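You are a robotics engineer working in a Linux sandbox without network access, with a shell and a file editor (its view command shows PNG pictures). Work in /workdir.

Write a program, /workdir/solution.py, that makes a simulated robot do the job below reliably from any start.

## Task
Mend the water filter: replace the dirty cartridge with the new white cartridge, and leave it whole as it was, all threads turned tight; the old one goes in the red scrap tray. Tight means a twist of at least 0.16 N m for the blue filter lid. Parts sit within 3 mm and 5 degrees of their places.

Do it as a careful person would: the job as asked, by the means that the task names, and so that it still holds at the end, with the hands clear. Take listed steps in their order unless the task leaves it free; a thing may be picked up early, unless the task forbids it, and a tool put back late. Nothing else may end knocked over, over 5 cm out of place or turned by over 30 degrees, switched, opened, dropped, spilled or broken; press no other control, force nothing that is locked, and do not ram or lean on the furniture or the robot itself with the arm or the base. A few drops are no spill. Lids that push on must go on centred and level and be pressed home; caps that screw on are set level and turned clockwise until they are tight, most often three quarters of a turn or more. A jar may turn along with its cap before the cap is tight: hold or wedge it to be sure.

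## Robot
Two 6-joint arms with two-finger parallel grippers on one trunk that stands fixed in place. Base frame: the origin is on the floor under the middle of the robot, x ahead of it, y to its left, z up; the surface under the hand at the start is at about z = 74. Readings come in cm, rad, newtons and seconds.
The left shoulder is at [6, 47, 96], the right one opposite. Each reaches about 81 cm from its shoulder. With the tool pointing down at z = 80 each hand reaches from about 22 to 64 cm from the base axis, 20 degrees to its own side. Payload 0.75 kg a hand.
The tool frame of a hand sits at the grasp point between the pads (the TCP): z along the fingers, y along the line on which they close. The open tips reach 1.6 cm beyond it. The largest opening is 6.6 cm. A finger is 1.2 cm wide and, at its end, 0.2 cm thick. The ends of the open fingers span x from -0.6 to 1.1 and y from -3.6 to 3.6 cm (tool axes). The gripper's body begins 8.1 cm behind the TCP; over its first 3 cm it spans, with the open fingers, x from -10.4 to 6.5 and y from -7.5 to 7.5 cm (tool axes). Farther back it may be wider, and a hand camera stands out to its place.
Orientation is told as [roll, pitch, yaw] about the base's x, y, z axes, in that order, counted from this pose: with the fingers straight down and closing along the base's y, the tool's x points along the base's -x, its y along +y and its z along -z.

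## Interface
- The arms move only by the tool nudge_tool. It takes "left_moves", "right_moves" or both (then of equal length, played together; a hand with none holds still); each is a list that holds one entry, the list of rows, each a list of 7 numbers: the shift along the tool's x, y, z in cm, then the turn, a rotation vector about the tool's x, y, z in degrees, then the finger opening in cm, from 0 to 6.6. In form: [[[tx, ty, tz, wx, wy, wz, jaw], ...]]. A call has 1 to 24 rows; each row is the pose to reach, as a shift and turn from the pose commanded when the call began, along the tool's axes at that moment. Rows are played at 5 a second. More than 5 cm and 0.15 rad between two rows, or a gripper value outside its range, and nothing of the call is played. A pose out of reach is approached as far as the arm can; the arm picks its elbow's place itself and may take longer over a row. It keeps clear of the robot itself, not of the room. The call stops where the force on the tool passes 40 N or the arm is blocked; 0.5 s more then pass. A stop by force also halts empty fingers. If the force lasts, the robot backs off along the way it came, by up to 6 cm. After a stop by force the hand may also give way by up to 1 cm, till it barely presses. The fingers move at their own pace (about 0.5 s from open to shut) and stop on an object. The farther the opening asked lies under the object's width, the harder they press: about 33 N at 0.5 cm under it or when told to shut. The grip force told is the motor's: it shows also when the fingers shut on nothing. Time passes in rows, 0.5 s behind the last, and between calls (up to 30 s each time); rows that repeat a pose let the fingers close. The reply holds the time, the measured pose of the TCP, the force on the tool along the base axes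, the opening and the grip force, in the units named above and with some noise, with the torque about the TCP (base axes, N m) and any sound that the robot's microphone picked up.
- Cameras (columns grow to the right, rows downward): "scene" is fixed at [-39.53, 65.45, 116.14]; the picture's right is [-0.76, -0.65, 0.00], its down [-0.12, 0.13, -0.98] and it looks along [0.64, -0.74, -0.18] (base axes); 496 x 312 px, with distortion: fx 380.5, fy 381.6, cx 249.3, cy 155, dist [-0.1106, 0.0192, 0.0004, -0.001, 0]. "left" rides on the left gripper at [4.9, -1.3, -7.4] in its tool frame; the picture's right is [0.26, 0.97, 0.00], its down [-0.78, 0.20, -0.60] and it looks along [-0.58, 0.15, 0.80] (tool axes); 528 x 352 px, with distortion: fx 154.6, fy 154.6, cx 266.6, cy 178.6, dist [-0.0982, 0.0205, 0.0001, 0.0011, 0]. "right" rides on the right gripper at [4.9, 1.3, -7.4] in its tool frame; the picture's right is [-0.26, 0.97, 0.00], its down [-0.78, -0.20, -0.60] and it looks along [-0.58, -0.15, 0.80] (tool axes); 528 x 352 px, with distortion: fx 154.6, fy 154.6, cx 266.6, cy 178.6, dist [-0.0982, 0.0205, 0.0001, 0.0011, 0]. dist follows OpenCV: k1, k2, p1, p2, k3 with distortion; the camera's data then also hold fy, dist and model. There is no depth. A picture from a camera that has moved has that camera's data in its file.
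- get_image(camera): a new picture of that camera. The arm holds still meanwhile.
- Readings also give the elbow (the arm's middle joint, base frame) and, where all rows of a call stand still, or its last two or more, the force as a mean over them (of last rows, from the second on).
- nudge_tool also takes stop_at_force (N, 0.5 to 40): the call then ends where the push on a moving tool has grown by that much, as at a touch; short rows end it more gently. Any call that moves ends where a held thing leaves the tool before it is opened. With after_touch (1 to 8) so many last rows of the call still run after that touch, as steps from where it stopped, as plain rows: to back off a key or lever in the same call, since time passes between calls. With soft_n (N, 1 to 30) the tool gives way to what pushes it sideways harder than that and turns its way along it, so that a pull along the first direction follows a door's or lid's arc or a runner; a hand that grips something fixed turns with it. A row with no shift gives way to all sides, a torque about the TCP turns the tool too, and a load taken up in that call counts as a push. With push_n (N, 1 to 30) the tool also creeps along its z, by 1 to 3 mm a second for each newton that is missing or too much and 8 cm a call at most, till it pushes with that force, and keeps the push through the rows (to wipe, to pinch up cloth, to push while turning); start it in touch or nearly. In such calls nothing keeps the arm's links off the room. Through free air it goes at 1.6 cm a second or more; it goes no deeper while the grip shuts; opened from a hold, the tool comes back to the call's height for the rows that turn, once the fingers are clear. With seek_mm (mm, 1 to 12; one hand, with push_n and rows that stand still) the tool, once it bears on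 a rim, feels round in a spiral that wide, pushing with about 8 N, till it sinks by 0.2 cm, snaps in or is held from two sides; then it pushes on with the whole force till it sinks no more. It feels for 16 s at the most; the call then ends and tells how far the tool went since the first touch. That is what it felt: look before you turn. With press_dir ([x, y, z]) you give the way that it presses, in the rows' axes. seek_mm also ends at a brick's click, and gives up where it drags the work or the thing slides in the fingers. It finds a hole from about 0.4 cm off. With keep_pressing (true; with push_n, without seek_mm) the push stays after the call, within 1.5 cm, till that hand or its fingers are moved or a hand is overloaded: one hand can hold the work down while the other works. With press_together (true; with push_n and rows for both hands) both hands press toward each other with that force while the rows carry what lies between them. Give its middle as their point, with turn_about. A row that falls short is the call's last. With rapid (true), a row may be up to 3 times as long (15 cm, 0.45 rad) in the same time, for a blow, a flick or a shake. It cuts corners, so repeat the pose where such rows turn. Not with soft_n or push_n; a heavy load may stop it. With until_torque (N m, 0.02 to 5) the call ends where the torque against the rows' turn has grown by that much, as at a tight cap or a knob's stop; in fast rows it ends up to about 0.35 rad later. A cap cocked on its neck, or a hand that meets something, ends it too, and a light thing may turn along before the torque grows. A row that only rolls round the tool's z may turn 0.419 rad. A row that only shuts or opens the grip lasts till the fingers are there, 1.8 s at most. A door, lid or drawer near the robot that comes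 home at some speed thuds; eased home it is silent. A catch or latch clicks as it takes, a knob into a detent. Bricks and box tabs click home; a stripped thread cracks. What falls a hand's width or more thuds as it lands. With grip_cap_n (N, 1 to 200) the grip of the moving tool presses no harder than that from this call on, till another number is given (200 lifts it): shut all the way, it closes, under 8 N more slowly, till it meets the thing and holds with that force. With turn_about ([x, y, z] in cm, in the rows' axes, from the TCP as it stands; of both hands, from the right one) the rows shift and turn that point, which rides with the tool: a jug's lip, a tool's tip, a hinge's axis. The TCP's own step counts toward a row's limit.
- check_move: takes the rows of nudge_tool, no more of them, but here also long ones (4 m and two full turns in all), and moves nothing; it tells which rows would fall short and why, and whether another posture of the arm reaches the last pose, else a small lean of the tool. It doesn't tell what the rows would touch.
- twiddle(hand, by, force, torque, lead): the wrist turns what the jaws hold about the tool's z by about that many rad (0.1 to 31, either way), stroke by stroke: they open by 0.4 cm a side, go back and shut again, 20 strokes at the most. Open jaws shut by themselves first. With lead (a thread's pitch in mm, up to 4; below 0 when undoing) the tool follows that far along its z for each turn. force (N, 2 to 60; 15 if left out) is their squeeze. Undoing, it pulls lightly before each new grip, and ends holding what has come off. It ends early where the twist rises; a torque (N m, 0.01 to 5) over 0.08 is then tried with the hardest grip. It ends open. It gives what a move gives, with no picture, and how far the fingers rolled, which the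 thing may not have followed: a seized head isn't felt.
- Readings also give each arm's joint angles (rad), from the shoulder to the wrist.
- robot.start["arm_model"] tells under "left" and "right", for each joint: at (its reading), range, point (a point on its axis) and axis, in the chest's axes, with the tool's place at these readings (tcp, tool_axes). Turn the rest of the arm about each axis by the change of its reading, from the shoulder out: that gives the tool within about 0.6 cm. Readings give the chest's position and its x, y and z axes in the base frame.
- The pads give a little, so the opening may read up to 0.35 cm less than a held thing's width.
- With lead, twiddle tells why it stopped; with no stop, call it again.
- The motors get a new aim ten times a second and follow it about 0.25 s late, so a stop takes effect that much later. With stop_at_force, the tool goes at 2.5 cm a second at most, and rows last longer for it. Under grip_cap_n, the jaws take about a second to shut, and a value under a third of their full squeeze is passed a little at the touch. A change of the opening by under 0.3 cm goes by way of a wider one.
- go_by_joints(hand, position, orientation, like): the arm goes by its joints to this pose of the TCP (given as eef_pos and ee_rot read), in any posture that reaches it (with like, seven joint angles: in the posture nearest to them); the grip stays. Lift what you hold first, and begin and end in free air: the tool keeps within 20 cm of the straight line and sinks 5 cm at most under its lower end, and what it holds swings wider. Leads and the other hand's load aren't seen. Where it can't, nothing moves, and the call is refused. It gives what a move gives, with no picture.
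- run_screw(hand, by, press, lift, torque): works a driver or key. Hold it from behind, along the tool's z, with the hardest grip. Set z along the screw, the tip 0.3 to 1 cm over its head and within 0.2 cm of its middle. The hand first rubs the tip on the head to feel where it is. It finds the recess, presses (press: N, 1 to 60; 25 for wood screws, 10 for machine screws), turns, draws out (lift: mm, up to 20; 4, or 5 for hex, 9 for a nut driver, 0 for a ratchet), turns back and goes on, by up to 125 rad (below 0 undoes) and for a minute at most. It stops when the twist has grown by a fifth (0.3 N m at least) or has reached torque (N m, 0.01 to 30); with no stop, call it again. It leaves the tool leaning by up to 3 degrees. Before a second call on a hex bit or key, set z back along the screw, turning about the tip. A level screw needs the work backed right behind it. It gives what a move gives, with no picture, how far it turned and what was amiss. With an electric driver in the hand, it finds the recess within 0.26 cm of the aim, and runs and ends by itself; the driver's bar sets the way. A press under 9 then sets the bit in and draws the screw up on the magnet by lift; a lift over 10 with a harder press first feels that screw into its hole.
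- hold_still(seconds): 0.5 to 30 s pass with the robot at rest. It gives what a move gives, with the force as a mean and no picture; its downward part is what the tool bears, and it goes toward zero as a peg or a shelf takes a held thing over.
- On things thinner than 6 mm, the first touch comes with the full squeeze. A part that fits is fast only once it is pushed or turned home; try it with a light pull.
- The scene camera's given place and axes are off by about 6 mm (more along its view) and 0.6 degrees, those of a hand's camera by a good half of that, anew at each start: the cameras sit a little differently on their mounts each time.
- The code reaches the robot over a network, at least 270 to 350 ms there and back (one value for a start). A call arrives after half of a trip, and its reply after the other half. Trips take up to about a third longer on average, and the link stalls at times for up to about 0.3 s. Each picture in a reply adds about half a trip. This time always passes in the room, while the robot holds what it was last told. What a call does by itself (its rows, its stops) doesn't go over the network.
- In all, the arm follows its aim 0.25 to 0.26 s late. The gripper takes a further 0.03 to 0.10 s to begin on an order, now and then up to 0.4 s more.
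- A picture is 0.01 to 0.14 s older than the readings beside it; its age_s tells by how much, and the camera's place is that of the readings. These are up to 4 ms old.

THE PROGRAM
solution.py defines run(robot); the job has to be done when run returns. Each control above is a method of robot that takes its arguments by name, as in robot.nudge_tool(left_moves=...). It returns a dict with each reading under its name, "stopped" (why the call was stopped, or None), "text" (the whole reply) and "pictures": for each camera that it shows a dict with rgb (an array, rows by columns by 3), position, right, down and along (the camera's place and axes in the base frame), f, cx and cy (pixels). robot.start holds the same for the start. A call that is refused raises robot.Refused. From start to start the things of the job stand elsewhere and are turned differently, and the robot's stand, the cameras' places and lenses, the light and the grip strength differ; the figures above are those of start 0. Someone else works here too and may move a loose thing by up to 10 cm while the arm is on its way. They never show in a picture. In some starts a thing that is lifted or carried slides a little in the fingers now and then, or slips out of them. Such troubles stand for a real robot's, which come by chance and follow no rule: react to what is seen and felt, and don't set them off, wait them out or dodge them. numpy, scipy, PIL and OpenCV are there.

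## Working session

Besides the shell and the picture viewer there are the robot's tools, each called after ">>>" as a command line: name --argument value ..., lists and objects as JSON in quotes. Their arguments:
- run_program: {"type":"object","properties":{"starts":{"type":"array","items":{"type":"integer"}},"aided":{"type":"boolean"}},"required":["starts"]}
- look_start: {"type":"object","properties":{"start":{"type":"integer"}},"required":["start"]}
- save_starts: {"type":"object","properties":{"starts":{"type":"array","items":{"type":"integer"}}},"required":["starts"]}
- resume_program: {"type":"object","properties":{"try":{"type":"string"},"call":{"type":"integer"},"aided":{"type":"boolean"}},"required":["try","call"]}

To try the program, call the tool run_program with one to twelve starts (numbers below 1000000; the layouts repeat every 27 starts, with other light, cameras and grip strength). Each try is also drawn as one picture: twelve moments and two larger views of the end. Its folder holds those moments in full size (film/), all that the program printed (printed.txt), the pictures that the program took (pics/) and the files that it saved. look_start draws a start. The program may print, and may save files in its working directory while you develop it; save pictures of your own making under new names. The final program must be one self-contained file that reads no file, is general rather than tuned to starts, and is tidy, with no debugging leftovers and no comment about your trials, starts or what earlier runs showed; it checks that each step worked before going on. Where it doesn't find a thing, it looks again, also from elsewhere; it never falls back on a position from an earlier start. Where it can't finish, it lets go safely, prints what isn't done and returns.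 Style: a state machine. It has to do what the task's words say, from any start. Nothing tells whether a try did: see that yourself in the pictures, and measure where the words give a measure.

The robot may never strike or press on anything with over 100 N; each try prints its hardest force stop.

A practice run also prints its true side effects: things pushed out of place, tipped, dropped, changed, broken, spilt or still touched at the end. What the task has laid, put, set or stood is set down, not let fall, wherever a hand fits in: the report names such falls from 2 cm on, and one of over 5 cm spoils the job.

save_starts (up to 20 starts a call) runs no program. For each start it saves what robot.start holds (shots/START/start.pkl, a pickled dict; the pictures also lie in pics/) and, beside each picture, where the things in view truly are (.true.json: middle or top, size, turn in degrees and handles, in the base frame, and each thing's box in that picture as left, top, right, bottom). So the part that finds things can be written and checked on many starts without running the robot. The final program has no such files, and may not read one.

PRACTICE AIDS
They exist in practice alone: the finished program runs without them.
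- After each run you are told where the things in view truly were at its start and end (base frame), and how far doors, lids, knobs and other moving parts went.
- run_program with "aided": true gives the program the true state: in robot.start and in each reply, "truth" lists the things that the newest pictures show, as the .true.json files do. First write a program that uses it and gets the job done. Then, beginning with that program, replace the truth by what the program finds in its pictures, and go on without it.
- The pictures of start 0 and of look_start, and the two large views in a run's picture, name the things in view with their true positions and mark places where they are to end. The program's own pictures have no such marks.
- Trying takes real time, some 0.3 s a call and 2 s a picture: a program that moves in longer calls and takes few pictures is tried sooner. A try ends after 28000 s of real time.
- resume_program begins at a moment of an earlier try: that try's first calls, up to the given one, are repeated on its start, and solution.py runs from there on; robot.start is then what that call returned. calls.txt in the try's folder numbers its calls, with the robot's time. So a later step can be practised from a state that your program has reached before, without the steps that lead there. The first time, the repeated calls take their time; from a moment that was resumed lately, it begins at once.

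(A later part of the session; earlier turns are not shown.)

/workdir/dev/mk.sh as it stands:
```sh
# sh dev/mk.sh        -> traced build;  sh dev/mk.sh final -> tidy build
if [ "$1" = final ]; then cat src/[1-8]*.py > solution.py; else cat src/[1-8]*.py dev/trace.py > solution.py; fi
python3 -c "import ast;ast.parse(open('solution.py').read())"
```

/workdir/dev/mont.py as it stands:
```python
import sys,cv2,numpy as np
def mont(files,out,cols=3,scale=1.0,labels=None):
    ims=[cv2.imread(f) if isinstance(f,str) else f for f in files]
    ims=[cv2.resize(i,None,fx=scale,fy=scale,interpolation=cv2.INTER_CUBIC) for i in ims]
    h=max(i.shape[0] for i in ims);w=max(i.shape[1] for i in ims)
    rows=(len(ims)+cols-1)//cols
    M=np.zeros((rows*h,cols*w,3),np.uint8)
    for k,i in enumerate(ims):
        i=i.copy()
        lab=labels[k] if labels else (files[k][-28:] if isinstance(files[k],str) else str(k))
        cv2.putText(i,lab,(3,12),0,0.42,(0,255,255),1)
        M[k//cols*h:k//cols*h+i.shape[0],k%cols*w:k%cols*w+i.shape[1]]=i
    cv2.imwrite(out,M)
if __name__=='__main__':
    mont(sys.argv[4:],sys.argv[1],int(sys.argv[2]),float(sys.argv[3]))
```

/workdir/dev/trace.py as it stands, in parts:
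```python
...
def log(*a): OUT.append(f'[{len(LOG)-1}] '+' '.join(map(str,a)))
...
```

>>> run_program --starts '[11,3,14]' --aided true

```text
start 11: the program ran to its end; ended at 518 s after 309 calls; force stops 0; side effects: none; picture: runs/013_start11/film.png
truly, at the start (base frame, cm): water filter housing middle [42.9, -9.7, 80.5], turned -81.0 degrees; white cartridge middle [47.8, 4.6, 80.1], turned -99.0 degrees; blue filter lid middle [42.9, -9.7, 89.7], turned -81.0 degrees; dirty cartridge middle [42.9, -9.7, 83.7], turned -81.0 degrees; scrap tray top [39.0, -32.0, 74.4], turned -90.0 degrees; red scrap tray middle [39.0, -32.0, 75.5], turned -90.0 degrees; leaflet middle [62.9, -39.1, 87.3], turned -89.0 degrees; cap holder middle [30.0, 2.0, 75.1], turned -90.0 degrees; brown pizza box lid flap middle [40.5, 26.2, 74.1], turned to 0.0 degrees (shut 90.0, open 0.0)
truly, at the end (base frame, cm): water filter housing middle [42.8, -9.8, 80.5], turned -81.0 degrees; white cartridge middle [42.8, -9.7, 83.7], turned -104.0 degrees; blue filter lid middle [42.8, -9.8, 89.9], turned 162.0 degrees; dirty cartridge middle [39.0, -32.2, 80.5], turned -89.0 degrees; scrap tray top [39.0, -32.0, 74.4], turned -90.0 degrees; brown pizza box right lid wing middle [29.2, 37.7, 74.1], turned to 0.0 degrees (shut 90.0, open 0.0); cap holder middle [30.1, 1.9, 75.1], turned -90.0 degrees; brown pizza box lid middle [40.5, 38.0, 74.1], turned to 0.0 degrees (shut 90.0, open 0.0); brown pizza box right back ear middle [28.2, 50.4, 74.1], turned to 0.0 degrees (shut 90.0, open 0.0); brown pizza box lid flap middle [40.5, 26.2, 74.1], turned to 0.0 degrees (shut 90.0, open 0.0); brown pizza box back wall middle [40.5, 50.3, 74.1], turned to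 -0.0 degrees (shut 90.0, open 0.0); red scrap tray middle [39.0, -32.0, 75.5], turned -90.0 degrees; brown pizza box left lid wing middle [51.8, 37.7, 74.1], turned to 0.0 degrees (shut 90.0, open 0.0); brown pizza box left back ear middle [52.8, 50.4, 74.1], turned to 0.0 degrees (shut 90.0, open 0.0); leaflet middle [62.9, -39.1, 87.3], turned -89.0 degrees; brown pizza box right side middle [28.2, 63.2, 74.1], turned to 0.0 degrees (shut 90.0, open 0.0)
truly, parts that move: brown pizza box lid flap turns from 90 (shut) to 0 (open) degrees: 0 at the start, 0 to 0 on the way, 0 at the end; brown pizza box lid turns from 90 (shut) to 0 (open) degrees: 0 at the start, 0 to 0 on the way, 0 at the end; brown pizza box right lid wing turns from 90 (shut) to 0 (open) degrees: 0 at the start, 0 to 0 on the way, 0 at the end; brown pizza box left lid wing turns from 90 (shut) to 0 (open) degrees: 0 at the start, 0 to 0 on the way, 0 at the end; brown pizza box back wall turns from 90 (shut) to 0 (open) degrees: -0 at the start, -0 to -0 on the way, -0 at the end; brown pizza box left back ear turns from 90 (shut) to 0 (open) degrees: 0 at the start, 0 to 0 on the way, 0 at the end; brown pizza box right side turns from 90 (shut) to 0 (open) degrees: 0 at the start, 0 to 0 on the way, 0 at the end; brown pizza box left side turns from 90 (shut) to 0 (open) degrees: 0 at the start, 0 to 0 on the way, 0 at the end
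  the lid is not where it was
  the lid is not where it was
  the lid is not where it was
Not done: the job stopped at the step tighten.

start 3: the program ran to its end; ended at 554 s after 316 calls; force stops 0; side effects: none; picture: runs/013_start3/film.png
truly, at the start (base frame, cm): water filter housing middle [31.3, -19.4, 80.5], turned -99.0 degrees; white cartridge middle [37.4, 2.9, 80.1], turned 154.0 degrees; blue filter lid middle [31.3, -19.4, 89.7], turned -99.0 degrees; dirty cartridge middle [31.3, -19.4, 83.7], turned -99.0 degrees; scrap tray top [39.0, -37.0, 74.4], turned -90.0 degrees; cap holder middle [30.0, -3.0, 75.1], turned -90.0 degrees; brown pizza box lid flap middle [40.5, 21.2, 74.1], turned to 0.0 degrees (shut 90.0, open 0.0); red scrap tray middle [39.0, -37.0, 75.5], turned -90.0 degrees; leaflet middle [66.4, -44.8, 87.3], turned -93.0 degrees; brown pizza box right lid wing middle [29.2, 32.7, 74.1], turned to 0.0 degrees (shut 90.0, open 0.0)
truly, at the end (base frame, cm): water filter housing middle [31.7, -19.2, 80.5], turned -98.0 degrees; white cartridge middle [31.7, -19.2, 83.7], turned 147.0 degrees; blue filter lid middle [31.7, -19.2, 89.7], turned -99.0 degrees; dirty cartridge middle [39.0, -37.2, 80.5], turned -108.0 degrees; scrap tray top [39.0, -37.0, 74.4], turned -90.0 degrees; red scrap tray middle [39.0, -37.0, 75.5], turned -90.0 degrees; brown pizza box right lid wing middle [29.2, 32.7, 74.1], turned to 0.0 degrees (shut 90.0, open 0.0); brown pizza box lid middle [40.5, 33.0, 74.1], turned to 0.0 degrees (shut 90.0, open 0.0); brown pizza box back wall middle [40.5, 45.3, 74.1], turned to -0.0 degrees (shut 90.0, open 0.0); brown pizza box lid flap middle [40.5, 21.2, 74.1], turned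 to 0.0 degrees (shut 90.0, open 0.0); brown pizza box left lid wing middle [51.8, 32.7, 74.1], turned to 0.0 degrees (shut 90.0, open 0.0); brown pizza box left back ear middle [52.8, 45.4, 74.1], turned to 0.0 degrees (shut 90.0, open 0.0); brown pizza box middle [40.5, 58.2, 74.1], turned 180.0 degrees; leaflet middle [66.4, -44.8, 87.3], turned -93.0 degrees; brown pizza box left side middle [52.8, 58.2, 74.1], turned to 0.0 degrees (shut 90.0, open 0.0)
truly, parts that move: brown pizza box lid flap turns from 90 (shut) to 0 (open) degrees: 0 at the start, 0 to 0 on the way, 0 at the end; brown pizza box right lid wing turns from 90 (shut) to 0 (open) degrees: 0 at the start, 0 to 0 on the way, 0 at the end; brown pizza box lid turns from 90 (shut) to 0 (open) degrees: 0 at the start, 0 to 0 on the way, 0 at the end; brown pizza box left lid wing turns from 90 (shut) to 0 (open) degrees: 0 at the start, 0 to 0 on the way, 0 at the end; brown pizza box back wall turns from 90 (shut) to 0 (open) degrees: -0 at the start, -0 to -0 on the way, -0 at the end; brown pizza box right back ear turns from 90 (shut) to 0 (open) degrees: 0 at the start, 0 to 0 on the way, 0 at the end; brown pizza box left back ear turns from 90 (shut) to 0 (open) degrees: 0 at the start, 0 to 0 on the way, 0 at the end; brown pizza box left side turns from 90 (shut) to 0 (open) degrees: 0 at the start, 0 to 0 on the way, 0 at the end
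Done.

start 14: the program ran to its end; ended at 327 s after 178 calls; force stops 0; side effects: none; picture: runs/013_start14/film.png
truly, at the start (base frame, cm): water filter housing middle [52.6, -13.4, 80.5], turned -121.0 degrees; white cartridge middle [57.2, 8.4, 80.1], turned -115.0 degrees; blue filter lid middle [52.6, -13.4, 89.7], turned -121.0 degrees; dirty cartridge middle [52.6, -13.4, 83.7], turned -121.0 degrees; scrap tray top [49.0, -32.0, 74.4], turned -90.0 degrees; cap holder middle [40.0, 2.0, 75.1], turned -90.0 degrees; red scrap tray middle [49.0, -32.0, 75.5], turned -90.0 degrees; brown pizza box lid flap middle [50.5, 26.2, 74.1], turned to 0.0 degrees (shut 90.0, open 0.0)
truly, at the end (base frame, cm): water filter housing middle [49.0, -15.9, 80.5], turned -121.0 degrees; white cartridge middle [57.2, 8.4, 80.1], turned -115.0 degrees; yellow centring cap middle [38.7, -1.6, 76.1], turned -31.0 degrees; blue filter lid middle [37.4, -10.3, 77.8], turned -39.0 degrees; dirty cartridge middle [49.1, -15.9, 83.7], turned -120.0 degrees; scrap tray top [49.0, -32.1, 74.4], turned -90.0 degrees; red scrap tray middle [49.0, -32.1, 75.5], turned -90.0 degrees; brown pizza box right lid wing middle [39.2, 37.7, 74.1], turned to 0.0 degrees (shut 90.0, open 0.0); cap holder middle [40.0, 2.0, 75.1], turned -90.0 degrees; brown pizza box right back ear middle [38.2, 50.4, 74.1], turned to 0.0 degrees (shut 90.0, open 0.0); brown pizza box lid middle [50.5, 38.1, 74.1], turned to 0.0 degrees (shut 90.0, open 0.0); brown pizza box lid flap middle [50.5, 26.2, 74.1], turned to 0.0 degrees (shut 90.0, open 0.0); brown pizza box back wall middle [50.5, 50.4, 74.1], turned to -0.0 degrees (shut 90.0, open 0.0); leaflet middle [75.5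, -39.6, 87.3], turned -95.0 degrees; brown pizza box right side middle [38.2, 63.2, 74.1], turned to 0.0 degrees (shut 90.0, open 0.0); brown pizza box left lid wing middle [61.8, 37.7, 74.1], turned to 0.0 degrees (shut 90.0, open 0.0)
truly, parts that move: brown pizza box lid flap turns from 90 (shut) to 0 (open) degrees: 0 at the start, 0 to 0 on the way, 0 at the end; brown pizza box right lid wing turns from 90 (shut) to 0 (open) degrees: 0 at the start, 0 to 0 on the way, 0 at the end; brown pizza box lid turns from 90 (shut) to 0 (open) degrees: 0 at the start, 0 to 0 on the way, 0 at the end; brown pizza box left lid wing turns from 90 (shut) to 0 (open) degrees: 0 at the start, 0 to 0 on the way, 0 at the end; brown pizza box back wall turns from 90 (shut) to 0 (open) degrees: -0 at the start, -0 to -0 on the way, -0 at the end; brown pizza box right back ear turns from 90 (shut) to 0 (open) degrees: 0 at the start, 0 to 0 on the way, 0 at the end; brown pizza box left back ear turns from 90 (shut) to 0 (open) degrees: 0 at the start, 0 to 0 on the way, 0 at the end; brown pizza box right side turns from 90 (shut) to 0 (open) degrees: 0 at the start, 0 to 0 on the way, 0 at the end
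  the new cartridge is not to be seen
  the centring cap is not to be seen
  the centring cap is not to be seen
  the centring cap is not to be seen
Not done: the job stopped at the step park_cap.
```

```bash
cd /workdir; ls -d runs/*; for d in runs/013*; do echo == $d; wc -l $d/dev.txt; done
```

```text
runs/003_start0
runs/004_start11
runs/004_start3
runs/004_start7
runs/005_start11
runs/006_start11
runs/007_start11
runs/008_start11
runs/009_start11
runs/010_start11
runs/011_start11
runs/012_start11
runs/013_start11
runs/013_start14
runs/013_start3
== runs/013_start11
102 runs/013_start11/dev.txt
== runs/013_start14
63 runs/013_start14/dev.txt
== runs/013_start3
107 runs/013_start3/dev.txt
```

```bash
cd /workdir
cut -c1-220 runs/013_start3/dev.txt | grep -v seize; echo; tail -12 runs/013_start11/dev.txt | cut -c1-200;echo; cut -c1-220 runs/013_start14/dev.txt | grep -v -e roll -e 'seize.*lid' 
```

```text
[0] ##### survey
[29] find housing [ 31.62 -19.49  73.81] y81 t0.0 | err [ 0.31 -0.09 -0.19] y-99.0 t0 [0.95]
[29] find new cartridge [37.93  2.89 73.97] y0 t0.0 | err [ 0.53 -0.01 -0.03] y154.0 t0 [0.92]
[29] find cap holder [30.46 -2.97 74.  ] y-0 t0.0 | err [0.46 0.03 0.05] y-90.0 t0 [1.0]
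[29] find scrap tray [ 39.33 -37.08  73.89] y89 t0.0 | err [ 0.33 -0.07 -0.11] y-90.0 t0 [0.86]
[29] find lid [ 31.7  -19.47  85.97] y80 t0.4 | err [ 0.38 -0.07  0.07] y-99.0 t0 [0.66]
[29] ##### draw_near
[29] ##### unscrew
[34] find housing [ 31.8  -19.31  73.84] y80 t0.0 | err [ 0.5   0.09 -0.16] y-99.0 t0 [0.98]
[35] find lid [ 31.62 -19.39  86.06] y80 t0.0 | err [0.32 0.01 0.16] y-99.0 t0 [0.9]
[39] measure lid [ 31.71 -19.47  85.87] y79 t0.9 | err [ 0.45 -0.12 -0.03] y-99.0 t0 [0.87]
[45] roll -314 r [ 31.8  -19.51  93.71] y-148 l1.3 Fz13 Tz-0.09 j1.08 lid[31.5, -19.4, 90.0] y-148.0 t0 hou[31.5, -19.4, 80.5] y-97.0 t0
[49] measure lid [ 31.92 -19.37  86.15] y-149 t0.2 | err [ 0.43  0.04 -0.05] y-148.0 t0 [0.82]
[53] roll -182 r [ 31.78 -19.53  93.93] y-148 l1.1 Fz10 Tz-0.07 j1.08 lid[31.5, -19.4, 90.1] y32.0 t0 hou[31.5, -19.4, 80.5] y-97.0 t0
[57] measure lid [ 31.94 -19.38  86.33] y-148 t0.2 | err [0.45 0.03 0.03] y33.0 t0 [0.84]
[61] roll -181 r [ 31.85 -19.47  93.92] y-147 l0.8 Fz12 Tz-0.08 j1.08 lid[31.5, -19.4, 90.3] y-147.0 t0 hou[31.5, -19.4, 80.5] y-97.0 t0
[65] measure lid [ 31.93 -19.37  86.45] y-147 t0.2 | err [ 0.44  0.04 -0.05] y-147.0 t0 [0.79]
[71] roll -180 r [ 31.93 -19.39  94.4 ] y-148 l1.0 Fz12 Tz-0.10 j1.08 lid[31.6, -19.3, 90.5] y32.0 t0 hou[31.6, -19.4, 80.5] y-97.0 t0
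[75] measure lid [ 32.03 -19.35  86.6 ] y-148 t0.2 | err [ 0.44  0.06 -0.  ] y33.0 t0 [0.81]
[80] roll -181 r [ 31.94 -19.47  94.21] y-148 l0.7 Fz13 Tz-0.10 j1.08 lid[31.7, -19.4, 90.6] y-148.0 t0 hou[31.7, -19.4, 80.5] y-97.0 t0
[84] measure lid [ 32.04 -19.36  86.74] y-147 t0.3 | err [ 0.36  0.04 -0.06] y-148.0 t0 [0.76]
[87] roll -86 r [ 32.05 -19.41  94.26] y118 l0.6 Fz9 Tz-0.03 j1.08 lid[31.7, -19.4, 90.6] y-63.0 t0 hou[31.7, -19.4, 80.5] y-97.0 t0
[89] measure housing [ 32.03 -19.36  73.67] y83 t1.6 | err [ 0.36 -0.14 -0.33] y-97.0 t0 [1.04]
[89] ##### park_lid
[94] check_hold lid [ 44.98 -21.23  76.24] y13 t0.9 | err [ 0.44 -0.12  0.14] y-167.0 t0 hold [-0.1  -0.04  7.42] l0.5 [0.91]
[96] lower n1 gap 0.21 r [ 44.89 -20.93  81.48] y15 l0.5 Fz11 Tz0.00 j1.08 lid[44.5, -20.8, 77.8] y-165.0 t0
[99] measure lid [ 44.86 -20.8   73.98] y15 t1.1 | err [ 0.43 -0.01 -0.02] y-165.0 t0 [0.91]
[99] ##### park_cap
[102] find centring cap [ 32.04 -19.42  89.8 ] y-0 t0.0 | err [ 0.34 -0.02  0.  ] y-97.0 t0 [0.8]
[113] find cap holder [30.48 -2.94 73.99] y-0 t0.0 | err [0.48 0.06 0.04] y-90.0 t0 [0.99]
[116] check_hold centring cap [30.73 -2.82 79.46] y41 t1.7 | err [0.42 0.07 0.06] y-100.0 t1 hold [-0.22 -0.05  2.13] l6.0 [1.05]
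[122] lower n4 gap 0.14 r [30.45 -2.92 78.42] y41 l6.3 Fz10 Tz-0.07 j1.21 cen[30.1, -2.8, 76.6] y-100.0 t0
[125] measure centring cap [30.57 -2.81 76.28] y41 t0.9 | err [ 0.47  0.09 -0.02] y-96.0 t0 [0.92]
[125] ##### scrap_old
[128] find old cartridge NOT FOUND [0.25, 0.3, 0.08]
[131] find old cartridge [ 32.03 -19.3   77.59] y-1 t0.3 | err [ 0.4  -0.   -0.01] y-97.0 t0 [0.84]
[140] find scrap tray [ 39.08 -37.18  73.94] y90 t0.0 | err [ 0.08 -0.18 -0.06] y-90.0 t0 [0.92]
[143] check_hold old cartridge [ 39.92 -36.9   76.83] y37 t1.2 | err [0.32 0.02 0.23] y-107.0 t1 hold [-0.32 -0.04 11.56] l27.3 [0.85]
[150] lower n3 gap 0.23 r [ 39.21 -37.41  86.04] y36 l28.0 Fz14 Tz0.20 j3.78 old[39.0, -37.2, 80.5] y-107.0 t1
[153] measure old cartridge [ 39.38 -37.31  74.44] y37 t0.4 | err [ 0.34 -0.11  0.04] y-108.0 t0 [0.81]
[153] ##### fetch_new
[157] find new cartridge [37.9   2.93 74.  ] y-0 t0.2 | err [ 0.48  0.02 -0.  ] y154.0 t0 [0.85]
[162] ##### insert_new
[168] find housing [ 32.18 -19.26  73.85] y83 t0.0 | err [ 0.48  0.14 -0.15] y-97.0 t0 [0.98]
[171] check_hold new cartridge [ 32.51 -19.06  89.06] y47 t1.3 | err [0.4  0.05 0.16] y147.0 t1 hold [-0.2  -0.07 11.45] l26.7 [0.9]
[178] lower n3 gap 0.10 r [ 32.07 -19.43  97.49] y46 l26.7 Fz3 Tz0.05 j3.72 new[31.8, -19.3, 92.0] y147.0 t1
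[183] lower n5 gap -0.09 r [ 32.18 -19.49  90.25] y46 l26.5 Fz4 Tz-0.02 j3.72 new[31.9, -19.4, 84.8] y147.0 t1
[189] lower n3 gap 0.25 r [ 32.17 -19.32  89.14] y47 l27.6 Fz17 Tz-0.03 j3.72 new[31.8, -19.2, 83.7] y148.0 t2
[192] measure new cartridge [ 32.15 -19.31  77.58] y47 t0.5 | err [ 0.4  -0.02 -0.02] y148.0 t0 [0.72]
[192] ##### refit_cap
[196] find centring cap [30.52 -2.83 76.29] y0 t0.0 | err [ 0.42  0.07 -0.01] y-96.0 t0 [0.92]
[200] find centring cap [30.47 -2.87 76.3 ] y0 t0.0 | err [ 0.37  0.03 -0.  ] y-96.0 t0 [0.95]
[209] find housing [ 32.16 -19.34  73.84] y83 t0.0 | err [ 0.46  0.06 -0.16] y-97.0 t0 [1.0]
[212] find new cartridge [ 32.05 -19.3   77.6 ] y-0 t0.0 | err [ 0.35  0.   -0.  ] y148.0 t0 [0.55, 0.26]
[214] check_hold centring cap [ 32.1  -19.19  92.5 ] y47 t0.2 | err [0.4  0.11 0.1 ] y-116.0 t0 hold [-0.23 -0.05  2.13] l6.6 [0.97]
[221] lower n4 gap 0.19 r [ 32.15 -19.35  91.97] y47 l7.4 Fz18 Tz-0.06 j1.24 cen[31.9, -19.2, 90.1] y-117.0 t1
[224] measure centring cap [ 32.1  -19.32  89.83] y46 t1.2 | err [ 0.4  -0.01  0.03] y-117.0 t0 [0.93]
[224] ##### set_lid
[227] find lid NOT FOUND [0.24, 0.0]
[230] find lid [ 51.56 -26.99  73.99] y20 t0.0 | err [ 0.46 -0.09 -0.01] y-161.0 t0 [0.56, 0.24, 0.6]
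[233] find lid [ 51.42 -26.98  74.  ] y19 t1.1 | err [ 0.39 -0.08  0.  ] y-161.0 t0 [0.86]
[246] find housing [ 32.16 -19.32  73.99] y83 t0.0 | err [ 0.46  0.08 -0.01] y-97.0 t0 [0.98]
[249] check_hold lid [ 32.01 -19.83  91.5 ] y83 t2.8 | err [ 0.34 -0.05  0.09] y-97.0 t2 hold [-0.15 -0.05  8.18] l2.8 [0.87]
[253] lower n3 gap 0.06 r [ 32.18 -19.5   97.54] y83 l3.0 Fz3 Tz-0.04 j1.08 lid[31.8, -19.4, 93.1] y-97.0 t1
[254] lower n1 gap -0.05 r [ 32.28 -19.46  96.22] y83 l2.5 Fz3 Tz0.01 j1.08 lid[32.0, -19.4, 91.8] y-97.0 t1
[257] lower n2 gap 0.22 r [ 32.06 -19.44  95.05] y83 l2.9 Fz20 Tz-0.02 j1.08 lid[31.7, -19.4, 90.6] y-97.0 t0
[260] measure lid [ 32.06 -19.4   86.78] y82 t0.9 | err [ 0.3   0.03 -0.02] y-97.0 t0 [0.77]
[260] ##### tighten
[263] measure lid [ 32.01 -19.37  86.82] y83 t0.1 | err [0.31 0.04 0.02] y-97.0 t0 [0.8]
[267] roll 180 r [ 32.04 -19.5   94.26] y-97 l0.8 Fz16 Tz0.00 j1.08 lid[31.7, -19.4, 90.5] y83.0 t0 hou[31.7, -19.4, 80.5] y-97.0 t0
[271] measure lid [ 32.03 -19.38  86.65] y-97 t0.2 | err [ 0.32  0.03 -0.05] y83.0 t0 [0.8]
[276] roll 180 r [ 32.07 -19.48  94.13] y-96 l1.2 Fz11 Tz0.06 j1.08 lid[31.7, -19.4, 90.3] y-97.0 t0 hou[31.7, -19.4, 80.5] y-97.0 t0
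[280] measure lid [ 32.03 -19.35  86.53] y-97 t0.3 | err [0.34 0.06 0.03] y-97.0 t0 [0.83]
[284] roll 180 r [ 32.04 -19.56  94.05] y-96 l1.4 Fz15 Tz0.08 j1.08 lid[31.7, -19.3, 90.2] y84.0 t0 hou[31.7, -19.3, 80.5] y-97.0 t0
[288] measure lid [ 32.04 -19.34  86.37] y-97 t0.2 | err [ 0.33 -0.02 -0.03] y83.0 t0 [0.83]
[291] roll 180 r [ 32.04 -19.42  93.92] y-97 l1.6 Fz17 Tz0.06 j1.08 lid[31.7, -19.3, 90.0] y-97.0 t0 hou[31.7, -19.3, 80.5] y-97.0 t0
[295] measure lid [ 32.05 -19.34  86.21] y-98 t0.1 | err [ 0.34 -0.03  0.01] y-97.0 t0 [0.83]
[299] roll 180 r [ 32.04 -19.41  93.73] y-97 l1.6 Fz12 Tz0.06 j1.08 lid[31.7, -19.3, 89.9] y83.0 t0 hou[31.7, -19.3, 80.5] y-97.0 t0
[303] measure lid [ 32.06 -19.31  86.07] y-98 t0.3 | err [ 0.35 -0.03 -0.03] y83.0 t0 [0.78]
[307] TEXT ['stopped in row 24 (right hand): the torque grew by the amount asked; the commanded pose is now the measured one']
[307] roll 180 r [ 32.   -19.45  93.6 ] y-92 l1.5 Fz-1 Tz-0.26 j1.08 lid[31.7, -19.3, 89.7] y-93.0 t0 hou[31.7, -19.3, 80.5] y-98.0 t0
[308] roll 5 r [ 32.03 -19.44  93.58] y-94 l2.0 Fz16 Tz0.30 j1.08 lid[31.7, -19.2, 89.7] y-94.0 t0 hou[31.7, -19.2, 80.5] y-98.0 t0
[309] roll 5 r [ 32.   -19.44  93.58] y-99 l2.1 Fz13 Tz0.30 j1.08 lid[31.7, -19.2, 89.7] y-99.0 t0 hou[31.7, -19.2, 80.5] y-98.0 t0
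[310] roll 5 r [ 31.99 -19.41  93.57] y-103 l2.2 Fz13 Tz0.62 j1.15 lid[31.7, -19.2, 89.7] y-99.0 t0 hou[31.7, -19.2, 80.5] y-98.0 t0
[311] roll -2 r [ 32.   -19.41  93.57] y-103 l2.2 Fz15 Tz0.31 j1.15 lid[31.7, -19.2, 89.7] y-99.0 t0 hou[31.7, -19.2, 80.5] y-98.0 t0
[314] measure lid [ 32.04 -19.31  85.9 ] y-101 t1.1 | err [ 0.4  -0.15 -0.  ] y-99.0 t0 [0.84]
[314] ##### put_back
[314] ##### withdraw
[316] ##### Done.
[316] END hou[31.7, -19.2, 80.5] y-98.0 t0 lid[31.7, -19.2, 89.7] y-99.0 t0 cen[31.7, -19.3, 90.1] y-117.0 t0 cap[30.0, -3.0, 75.1] y-90.0 t0 scr[39.0, -37.0, 75.5] y-90.0 t0 old[39.0, -37.2, 80.5] y-108.0 t0 new[31.7, -

[292] seize n3 r [ 42.9  -10.25  93.91] y99 l0.1 Fz-0 Tz0.02 j1.09 hold [0.07 0.   7.56] lid[42.8, -9.8, 90.0] y-81.0 t0
[293] roll 180 r [ 42.95 -10.33  93.69] y-80 l1.8 Fz11 Tz0.06 j1.12 lid[42.8, -9.8, 89.9] y100.0 t0 hou[42.8, -9.8, 80.5] y-81.0 t0
[297] measure lid NOT THERE [0.46]
[297] #####   the lid is not where it was
[299] ##### tighten
[302] measure lid NOT THERE [0.49]
[302] #####   the lid is not where it was
[304] ##### tighten
[307] measure lid NOT THERE [0.5]
[307] #####   the lid is not where it was
[309] ##### Not done: the job stopped at the step tighten.
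[309] END hou[42.8, -9.8, 80.5] y-81.0 t0 lid[42.8, -9.8, 89.9] y162.0 t0 cen[43.1, -9.6, 90.1] y-73.0 t0 cap[30.1, 1.9, 75.1] y-90.0 t0 scr[39.0, -32.0, 75.5] y-90.0 t0 old[39.0, -32.2, 80.5] y-89.0 

[0] ##### survey
[29] find housing [ 52.57 -12.73  73.77] y60 t0.0 | err [-0.03  0.67 -0.23] y-121.0 t0 [1.0]
[29] find new cartridge NOT FOUND [0.07, 0.05, 0.06]
[29] #####   the new cartridge is not to be seen
[29] ##### survey
[58] find housing [ 52.6  -12.79  73.72] y60 t0.0 | err [ 0.    0.61 -0.28] y-121.0 t0 [0.98]
[58] find new cartridge [56.97  8.9  73.95] y-1 t0.5 | err [-0.27  0.53 -0.05] y-115.0 t0 [0.12, 0.93]
[58] find cap holder [39.75  2.4  74.1 ] y1 t0.0 | err [-0.25  0.4   0.15] y-90.0 t0 [0.99]
[58] find scrap tray [ 49.01 -31.45  73.9 ] y90 t0.0 | err [ 0.01  0.55 -0.1 ] y-90.0 t0 [0.83]
[58] find lid [ 52.49 -12.82  85.8 ] y58 t0.0 | err [-0.11  0.59 -0.1 ] y-121.0 t0 [0.76]
[58] ##### draw_near
[61] find lid [ 52.52 -12.79  85.85] y59 t0.0 | err [-0.08  0.61 -0.05] y-121.0 t0 [0.77]
[67] seize n5 r [ 52.39 -12.85  90.16] y37 l26.0 Fz-1 Tz0.05 j5.79 hold [-0.16  0.06 16.05] hou[52.6, -13.4, 80.5] y-121.0 t0
[73] lower n3 gap 0.21 r [ 48.77 -15.44  90.17] y37 l26.0 Fz-6 Tz0.07 j5.79 hou[48.9, -15.9, 80.5] y-121.0 t0
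[80] find housing [ 48.94 -15.34  73.94] y60 t0.0 | err [ 0.05  0.56 -0.06] y-121.0 t0 [1.0]
[80] ##### draw_near
[80] ##### unscrew
[85] find housing [ 48.96 -15.33  73.91] y60 t0.0 | err [ 0.06  0.57 -0.09] y-121.0 t0 [1.0]
[86] find lid [ 48.87 -15.38  85.9 ] y59 t0.0 | err [-0.03  0.52 -0.  ] y-121.0 t0 [0.89]
[91] measure lid [ 48.89 -15.5   85.75] y59 t0.5 | err [-0.04  0.38 -0.15] y-121.0 t0 [0.88]
[98] measure lid [ 48.91 -15.33  86.1 ] y-160 t0.1 | err [ 0.02  0.58 -0.1 ] y-161.0 t0 [0.87]
[105] measure lid [ 48.94 -15.33  86.22] y-160 t0.2 | err [-0.05  0.58 -0.08] y19.0 t0 [0.89]
[113] measure lid [ 48.98 -15.35  86.38] y-161 t0.2 | err [-0.02  0.56 -0.12] y-161.0 t0 [0.88]
[120] measure lid [ 48.97 -15.32  86.55] y-160 t0.4 | err [-0.    0.59 -0.05] y20.0 t0 [0.86]
[128] measure lid [ 49.   -15.3   86.71] y-160 t0.2 | err [ 0.01  0.61 -0.09] y-160.0 t0 [0.86]
[135] measure housing [ 48.97 -15.31  73.73] y60 t1.3 | err [-0.01  0.44 -0.27] y-121.0 t0 [1.01]
[135] ##### park_lid
[138] TEXT ['heard: thud']
[140] check_hold lid [ 37.1  -10.4   76.43] y139 t3.5 | err [-0.27  0.35  0.03] y-41.0 t2 hold [ 0.07 -0.03  8.05] l3.4 [0.87]
[147] lower n4 gap 0.19 r [37.13 -9.94 82.09] y142 l3.4 Fz8 Tz-0.03 j1.11 lid[37.5, -10.4, 77.9] y-39.0 t1
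[150] measure lid [ 37.33 -10.03  73.86] y141 t1.0 | err [-0.14  0.29 -0.14] y-39.0 t0 [0.77]
[150] ##### park_cap
[153] find centring cap NOT FOUND []
[156] find centring cap NOT FOUND []
[158] find centring cap NOT FOUND [0.21]
[160] find centring cap NOT FOUND [0.22]
[160] #####   the centring cap is not to be seen
[160] ##### park_cap
[162] find centring cap NOT FOUND []
[165] find centring cap NOT FOUND []
[167] find centring cap NOT FOUND [0.22]
[169] find centring cap NOT FOUND [0.15]
[169] #####   the centring cap is not to be seen
[169] ##### park_cap
[171] find centring cap NOT FOUND []
[174] find centring cap NOT FOUND []
[176] find centring cap NOT FOUND [0.22]
[178] find centring cap NOT FOUND [0.15]
[178] #####   the centring cap is not to be seen
[178] ##### Not done: the job stopped at the step park_cap.
[178] END hou[49.0, -15.9, 80.5] y-121.0 t0 lid[37.4, -10.3, 77.8] y-39.0 t0 cen[38.7, -1.6, 76.1] y-31.0 t102 cap[40.0, 2.0, 75.1] y-90.0 t0 scr[49.0, -32.1, 75.5] y-90.0 t0 old[49.1, -15.9, 83.7] y-120.0 t0 new[57.2, 8
```

```bash
cd /workdir && wc -l src/*.py dev/trace.py dev/off.py && cat dev/mk.sh
```

```text
   97 src/10_base.py
  171 src/20_arm.py
  204 src/30_view.py
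  121 src/40_fit.py
  196 src/50_things.py
  193 src/60_bench.py
  256 src/70_job.py
   56 dev/trace.py
   40 dev/off.py
 1334 total
# sh dev/mk.sh        -> traced build;  sh dev/mk.sh final -> tidy build
if [ "$1" = final ]; then cat src/[1-8]*.py > solution.py; else cat src/[1-8]*.py dev/trace.py > solution.py; fi
python3 -c "import ast;ast.parse(open('solution.py').read())"
```

```bash
cd /workdir && cat src/10_base.py src/20_arm.py
```

```text
"""Replace the cartridge of the water filter.

The hand cameras first calibrate both arms on the grain of the table. A state machine then unscrews the lid, parks it
and the centring cap under it, swaps the cartridges and puts the filter together again.
"""
from collections import Counter, namedtuple

import cv2
import numpy as np
from scipy.optimize import least_squares
from scipy.spatial.transform import Rotation

TABLE = 74.0
OPEN = 6.6
UP = np.array([0.0, 0.0, 1.0])
FINGERS_DOWN = np.diag([-1.0, 1.0, -1.0])
DEG = np.pi / 180


class Trouble(Exception):
    """A step did not work."""


# ---------------------------------------------------------------- geometry

def norm(v):
    return float(np.linalg.norm(v))


def turn(vector):
    return cv2.Rodrigues(np.asarray(vector, float))[0]


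def turn_vector(matrix):
    return Rotation.from_matrix(matrix).as_rotvec()


def tool_axes(yaw, lean=0.0):
    """Fingers down, then leaned toward the heading `yaw`."""
    return turn(UP * yaw) @ turn([0, -lean, 0]) @ FINGERS_DOWN


def at(xy, z):
    return np.array([xy[0], xy[1], z], float)


def wrap(angle, period=2 * np.pi):
    return (angle + period / 2) % period - period / 2


class Pose:
    """A place and three axes. Calling it carries points from its frame into the outer one."""

    def __init__(self, p, rot=np.eye(3)):
        self.p, self.rot = np.array(p, float), rot

    def __call__(self, points):
        return self.p + np.asarray(points) @ self.rot.T

    def __matmul__(self, other):
        return Pose(self(other.p), self.rot @ other.rot)

    def inverse(self):
        return Pose(-self.p @ self.rot, self.rot.T)

    def raised(self, by):
        return Pose(self.p + UP * by, self.rot)

    def level(self, z):
        return Pose(at(self.p, z), self.rot)

    @property
    def yaw(self):
        return np.arctan2(-self.rot[0, 1], self.rot[1, 1])

    @property
    def tilt(self):
        return np.arccos(np.clip(self.rot[2, 2], -1, 1))


def upright(p, yaw=0.0):
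    return Pose(p, turn(UP * yaw))


def apart(a, b):
    """The distance between two places, seen from above."""
    return norm(a[:2] - b[:2])


def blur(image, sigma):
    return cv2.GaussianBlur(image, (0, 0), sigma)


def sample(image, uv):
    return cv2.remap(image, np.clip(uv, -1e4, 1e4).astype(np.float32), None, cv2.INTER_LINEAR)


# ---------------------------------------------------------------- arms

class Chain:
    """The nominal kinematics of an arm."""

    def __init__(self, start, side):
        model = start["arm_model"][side]
        origin, axes = np.array(start["chest position"]), np.array(start["chest axes"])
        self.used = [i for i, axis in enumerate(model["axis"]) if norm(axis) > 0.5]
        self.zero = np.array(model["at"])[self.used]
        self.limits = np.array(model["range"])[self.used]
        self.points = np.array(model["point"])[self.used] @ axes + origin
        self.axes = np.array(model["axis"])[self.used] @ axes
        self.axes /= np.linalg.norm(self.axes, axis=1, keepdims=True)
        self.tcp = np.array(model["tcp"]) @ axes + origin
        self.tool = Rotation.from_matrix((np.array(model["tool_axes"]) @ axes).T).as_matrix()

    def forward(self, q):
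        """The tool's pose and the Jacobian."""
        rot, shift, axes, points = np.eye(3), np.zeros(3), [], []
        for axis, point, angle in zip(self.axes, self.points, q - self.zero):
            axes.append(rot @ axis)
            points.append(rot @ point + shift)
            rot = rot @ turn(axis * angle)
            shift = points[-1] - rot @ point
        p = rot @ self.tcp + shift
        return Pose(p, rot @ self.tool), np.vstack([np.cross(axes, p - np.array(points)).T, np.array(axes).T])

    def inverse(self, goal, q):
        """The joint angles for a pose, found from q, and by how many cm they miss it."""
        q = np.array(q, float)
        for _ in range(50):
            now, jac = self.forward(q)
            error = np.r_[goal.p - now.p, 20 * turn_vector(goal.rot @ now.rot.T)]
            if norm(error) < 1e-3:
                break
            jac[3:] *= 20
            step = np.linalg.solve(jac.T @ jac + 0.2 * np.eye(6), jac.T @ error)
            q += step / max(1, abs(step).max() / 0.3)
            q = np.r_[np.clip(q, *self.limits.T)[:5], wrap(q[5])]
        return q, norm(error) + 20 * norm(q - np.clip(q, *self.limits.T))


class Arm:
    """An arm with soft, sticky joints, moved by the true pose of its tool."""

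    STICKING = np.array([0.10, 0.85, 0.35, 0.12, 0.22, 0.25]) * DEG
    SAG = np.array([0.0, -0.5, -0.3, 0.0, 0.0, 0.0]) * DEG
    STRETCH, WRIST = 59.3, [0, 0, -20.0]

    def __init__(self, robot, side):
        self.robot, self.side = robot, side
        self.chain = Chain(robot.start, side)
        self.shoulder = self.chain.points[1]
        self.errors = np.zeros(12)  # joint offsets, then shift and turn of the camera on its mount
        self.lag = np.zeros(6)      # by how much each joint's aim leads it
        self.jaw = OPEN
        self.load = None            # the thing in the hand
        self.hold = None            # the tool's pose in that thing's frame
        self.read(robot.start)
        self.mount = self.pose().inverse() @ View(robot.start["pictures"][side])

    def read(self, reply):
        self.stopped = reply.get("stopped")
        rot = Rotation.from_euler("xyz", reply[self.side + "_ee_rot"]).as_matrix() @ FINGERS_DOWN
        q = np.array(reply[self.side + "_joint angles"])[self.chain.used]
        self.q = self.chain.inverse(Pose(reply[self.side + "_eef_pos"], rot), q)[0]
        self.opening = reply[self.side + "_opening"]
        self.push = reply[self.side + "_ft_force"][2]
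        self.twist = reply[self.side + "_ft_torque"][2]

    def pose(self, q=None):
        return self.chain.forward((self.q if q is None else q) + self.errors[:6])[0]

    def camera(self, q, errors):
        mount = Pose(self.mount.p + errors[6:9], turn(errors[9:]) @ self.mount.rot)
        return self.chain.forward(q + errors[:6])[0] @ mount

    def joints(self, goal, near=None):
        q, miss = self.chain.inverse(goal, (self.q if near is None else near) + self.errors[:6])
        return q - self.errors[:6], miss

    def heading(self, p):
        return np.arctan2(p[1] - self.shoulder[1], p[0] - self.shoulder[0])

    def drawn_in(self, goal):
        """The pose, shifted toward the shoulder at its own height as far as the arm's length needs."""
        out = goal(self.WRIST) - self.shoulder
        excess = norm(out[:2]) - np.sqrt(self.STRETCH ** 2 - out[2] ** 2)
        return Pose(goal.p - at(out, 0) * max(excess, 0) / norm(out[:2]), goal.rot)

    def reaches(self, goal):
        q, miss = self.joints(goal)
        return miss < 0.02 and q[4] > 0.25 and norm(goal(self.WRIST) - self.shoulder) < self.STRETCH

    def aim(self):
        return self.q + self.lag + self.SAG

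    def send(self, rows, **options):
        rows = [np.r_[row, self.jaw].round(4).tolist() for row in rows]
        self.read(self.robot.nudge_tool(**{self.side + "_moves": [rows]}, **options))

    def play(self, aims):
        """Send joint aims as rows."""
        origin = self.chain.forward(self.aim())[0].inverse()
        steps = [origin @ self.chain.forward(aim)[0] for aim in aims]
        self.send([np.r_[step.p, turn_vector(step.rot) / DEG] for step in steps])
        self.lag = np.clip(aims[-1] - self.SAG - self.q, -self.STICKING, self.STICKING)
        if self.load and self.opening < self.load.width - 0.45:
            self.load, lost = None, self.load
            raise Trouble(f"the {lost.name} slipped out of the hand")
        if self.stopped:
            raise Trouble(f"the {self.side} arm was stopped: {self.stopped}")

    def move(self, goal, step=3.0, swing=0.11):
        """Go straight to a pose, leading each joint by what its friction holds back."""
        start, end = self.pose(), self.joints(self.drawn_in(goal))[0]
        way = [self.pose(q).rot for q in np.linspace(self.q, end, 9)]
        spin = 8 * max(norm(turn_vector(a @ b.T)) for a, b in zip(way, way[1:]))
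        count = int(np.ceil(max(norm(goal.p - start.p) / step, spin / swing, 1)))
        q, lag, aims = self.q, self.lag, []
        for part in np.arange(1, count + 1) / count:
            guide = self.q + (end - self.q) * part
            between = Pose(start.p + (goal.p - start.p) * part, self.pose(guide).rot)
            new, miss = self.joints(self.drawn_in(between), guide)
            if miss > 0.6:
                raise Trouble(f"the {self.side} arm cannot reach {goal.p.round(1)}")
            share = np.clip((abs(new - q) - 0.05 * DEG / count) / (0.1 * DEG), 0, 1)
            lag = lag + share * (np.sign(new - q) * self.STICKING - lag)
            q = new
            aims.append(q + lag + self.SAG)
        for first in range(0, count, 24):
            self.play(aims[first:first + 24])

    def settle(self, goal, point=(0, 0, 0), within=0.1, height=0.25):
        """Correct the pose until a point of the tool is where that pose would have it."""
        for attempt in range(12):
            now = self.pose()
            error, slack = goal(point) - now(point), 1 + attempt / 8
            if max(norm(error[:2]) / within, abs(error[2]) / height,
                   norm(turn_vector(goal.rot @ now.rot.T)) / DEG) < slack:
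                return
            self.move(goal, step=0.8)
        raise Trouble(f"the {self.side} hand does not come to rest at {goal.p.round(1)}")

    def lower(self, goal, step=0.5):
        """Sink toward a pose in short steps, until there or held up; tells how far above it the tool stays."""
        gap, stalls = self.pose().p[2] - goal.p[2], 0
        while gap > 0.1 and stalls < 3:
            way = min(step, gap + 0.1)
            self.move(goal.raised(gap - way), step=0.4)
            before, gap = gap, self.pose().p[2] - goal.p[2]
            stalls = stalls + 1 if before - gap < 0.3 * way else 0
            if self.push > (7 if stalls else 11):
                break
        return gap

    def roll(self, angle, per_row, **options):
        """Turn the wrist, clockwise from above where the angle is positive."""
        count = min(int(np.ceil(abs(angle) / per_row)), 23)
        self.send([[0, 0, 0, 0, 0, part * angle / DEG] for part in np.linspace(0, 1, count + 1)], **options)
        self.lag[5] = 0

    def grip(self, jaw):
        self.jaw = jaw
        self.send(np.zeros((3, 6)))

    def look(self):
        return View(self.robot.get_image(camera=self.side)["pictures"][self.side], self)
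```

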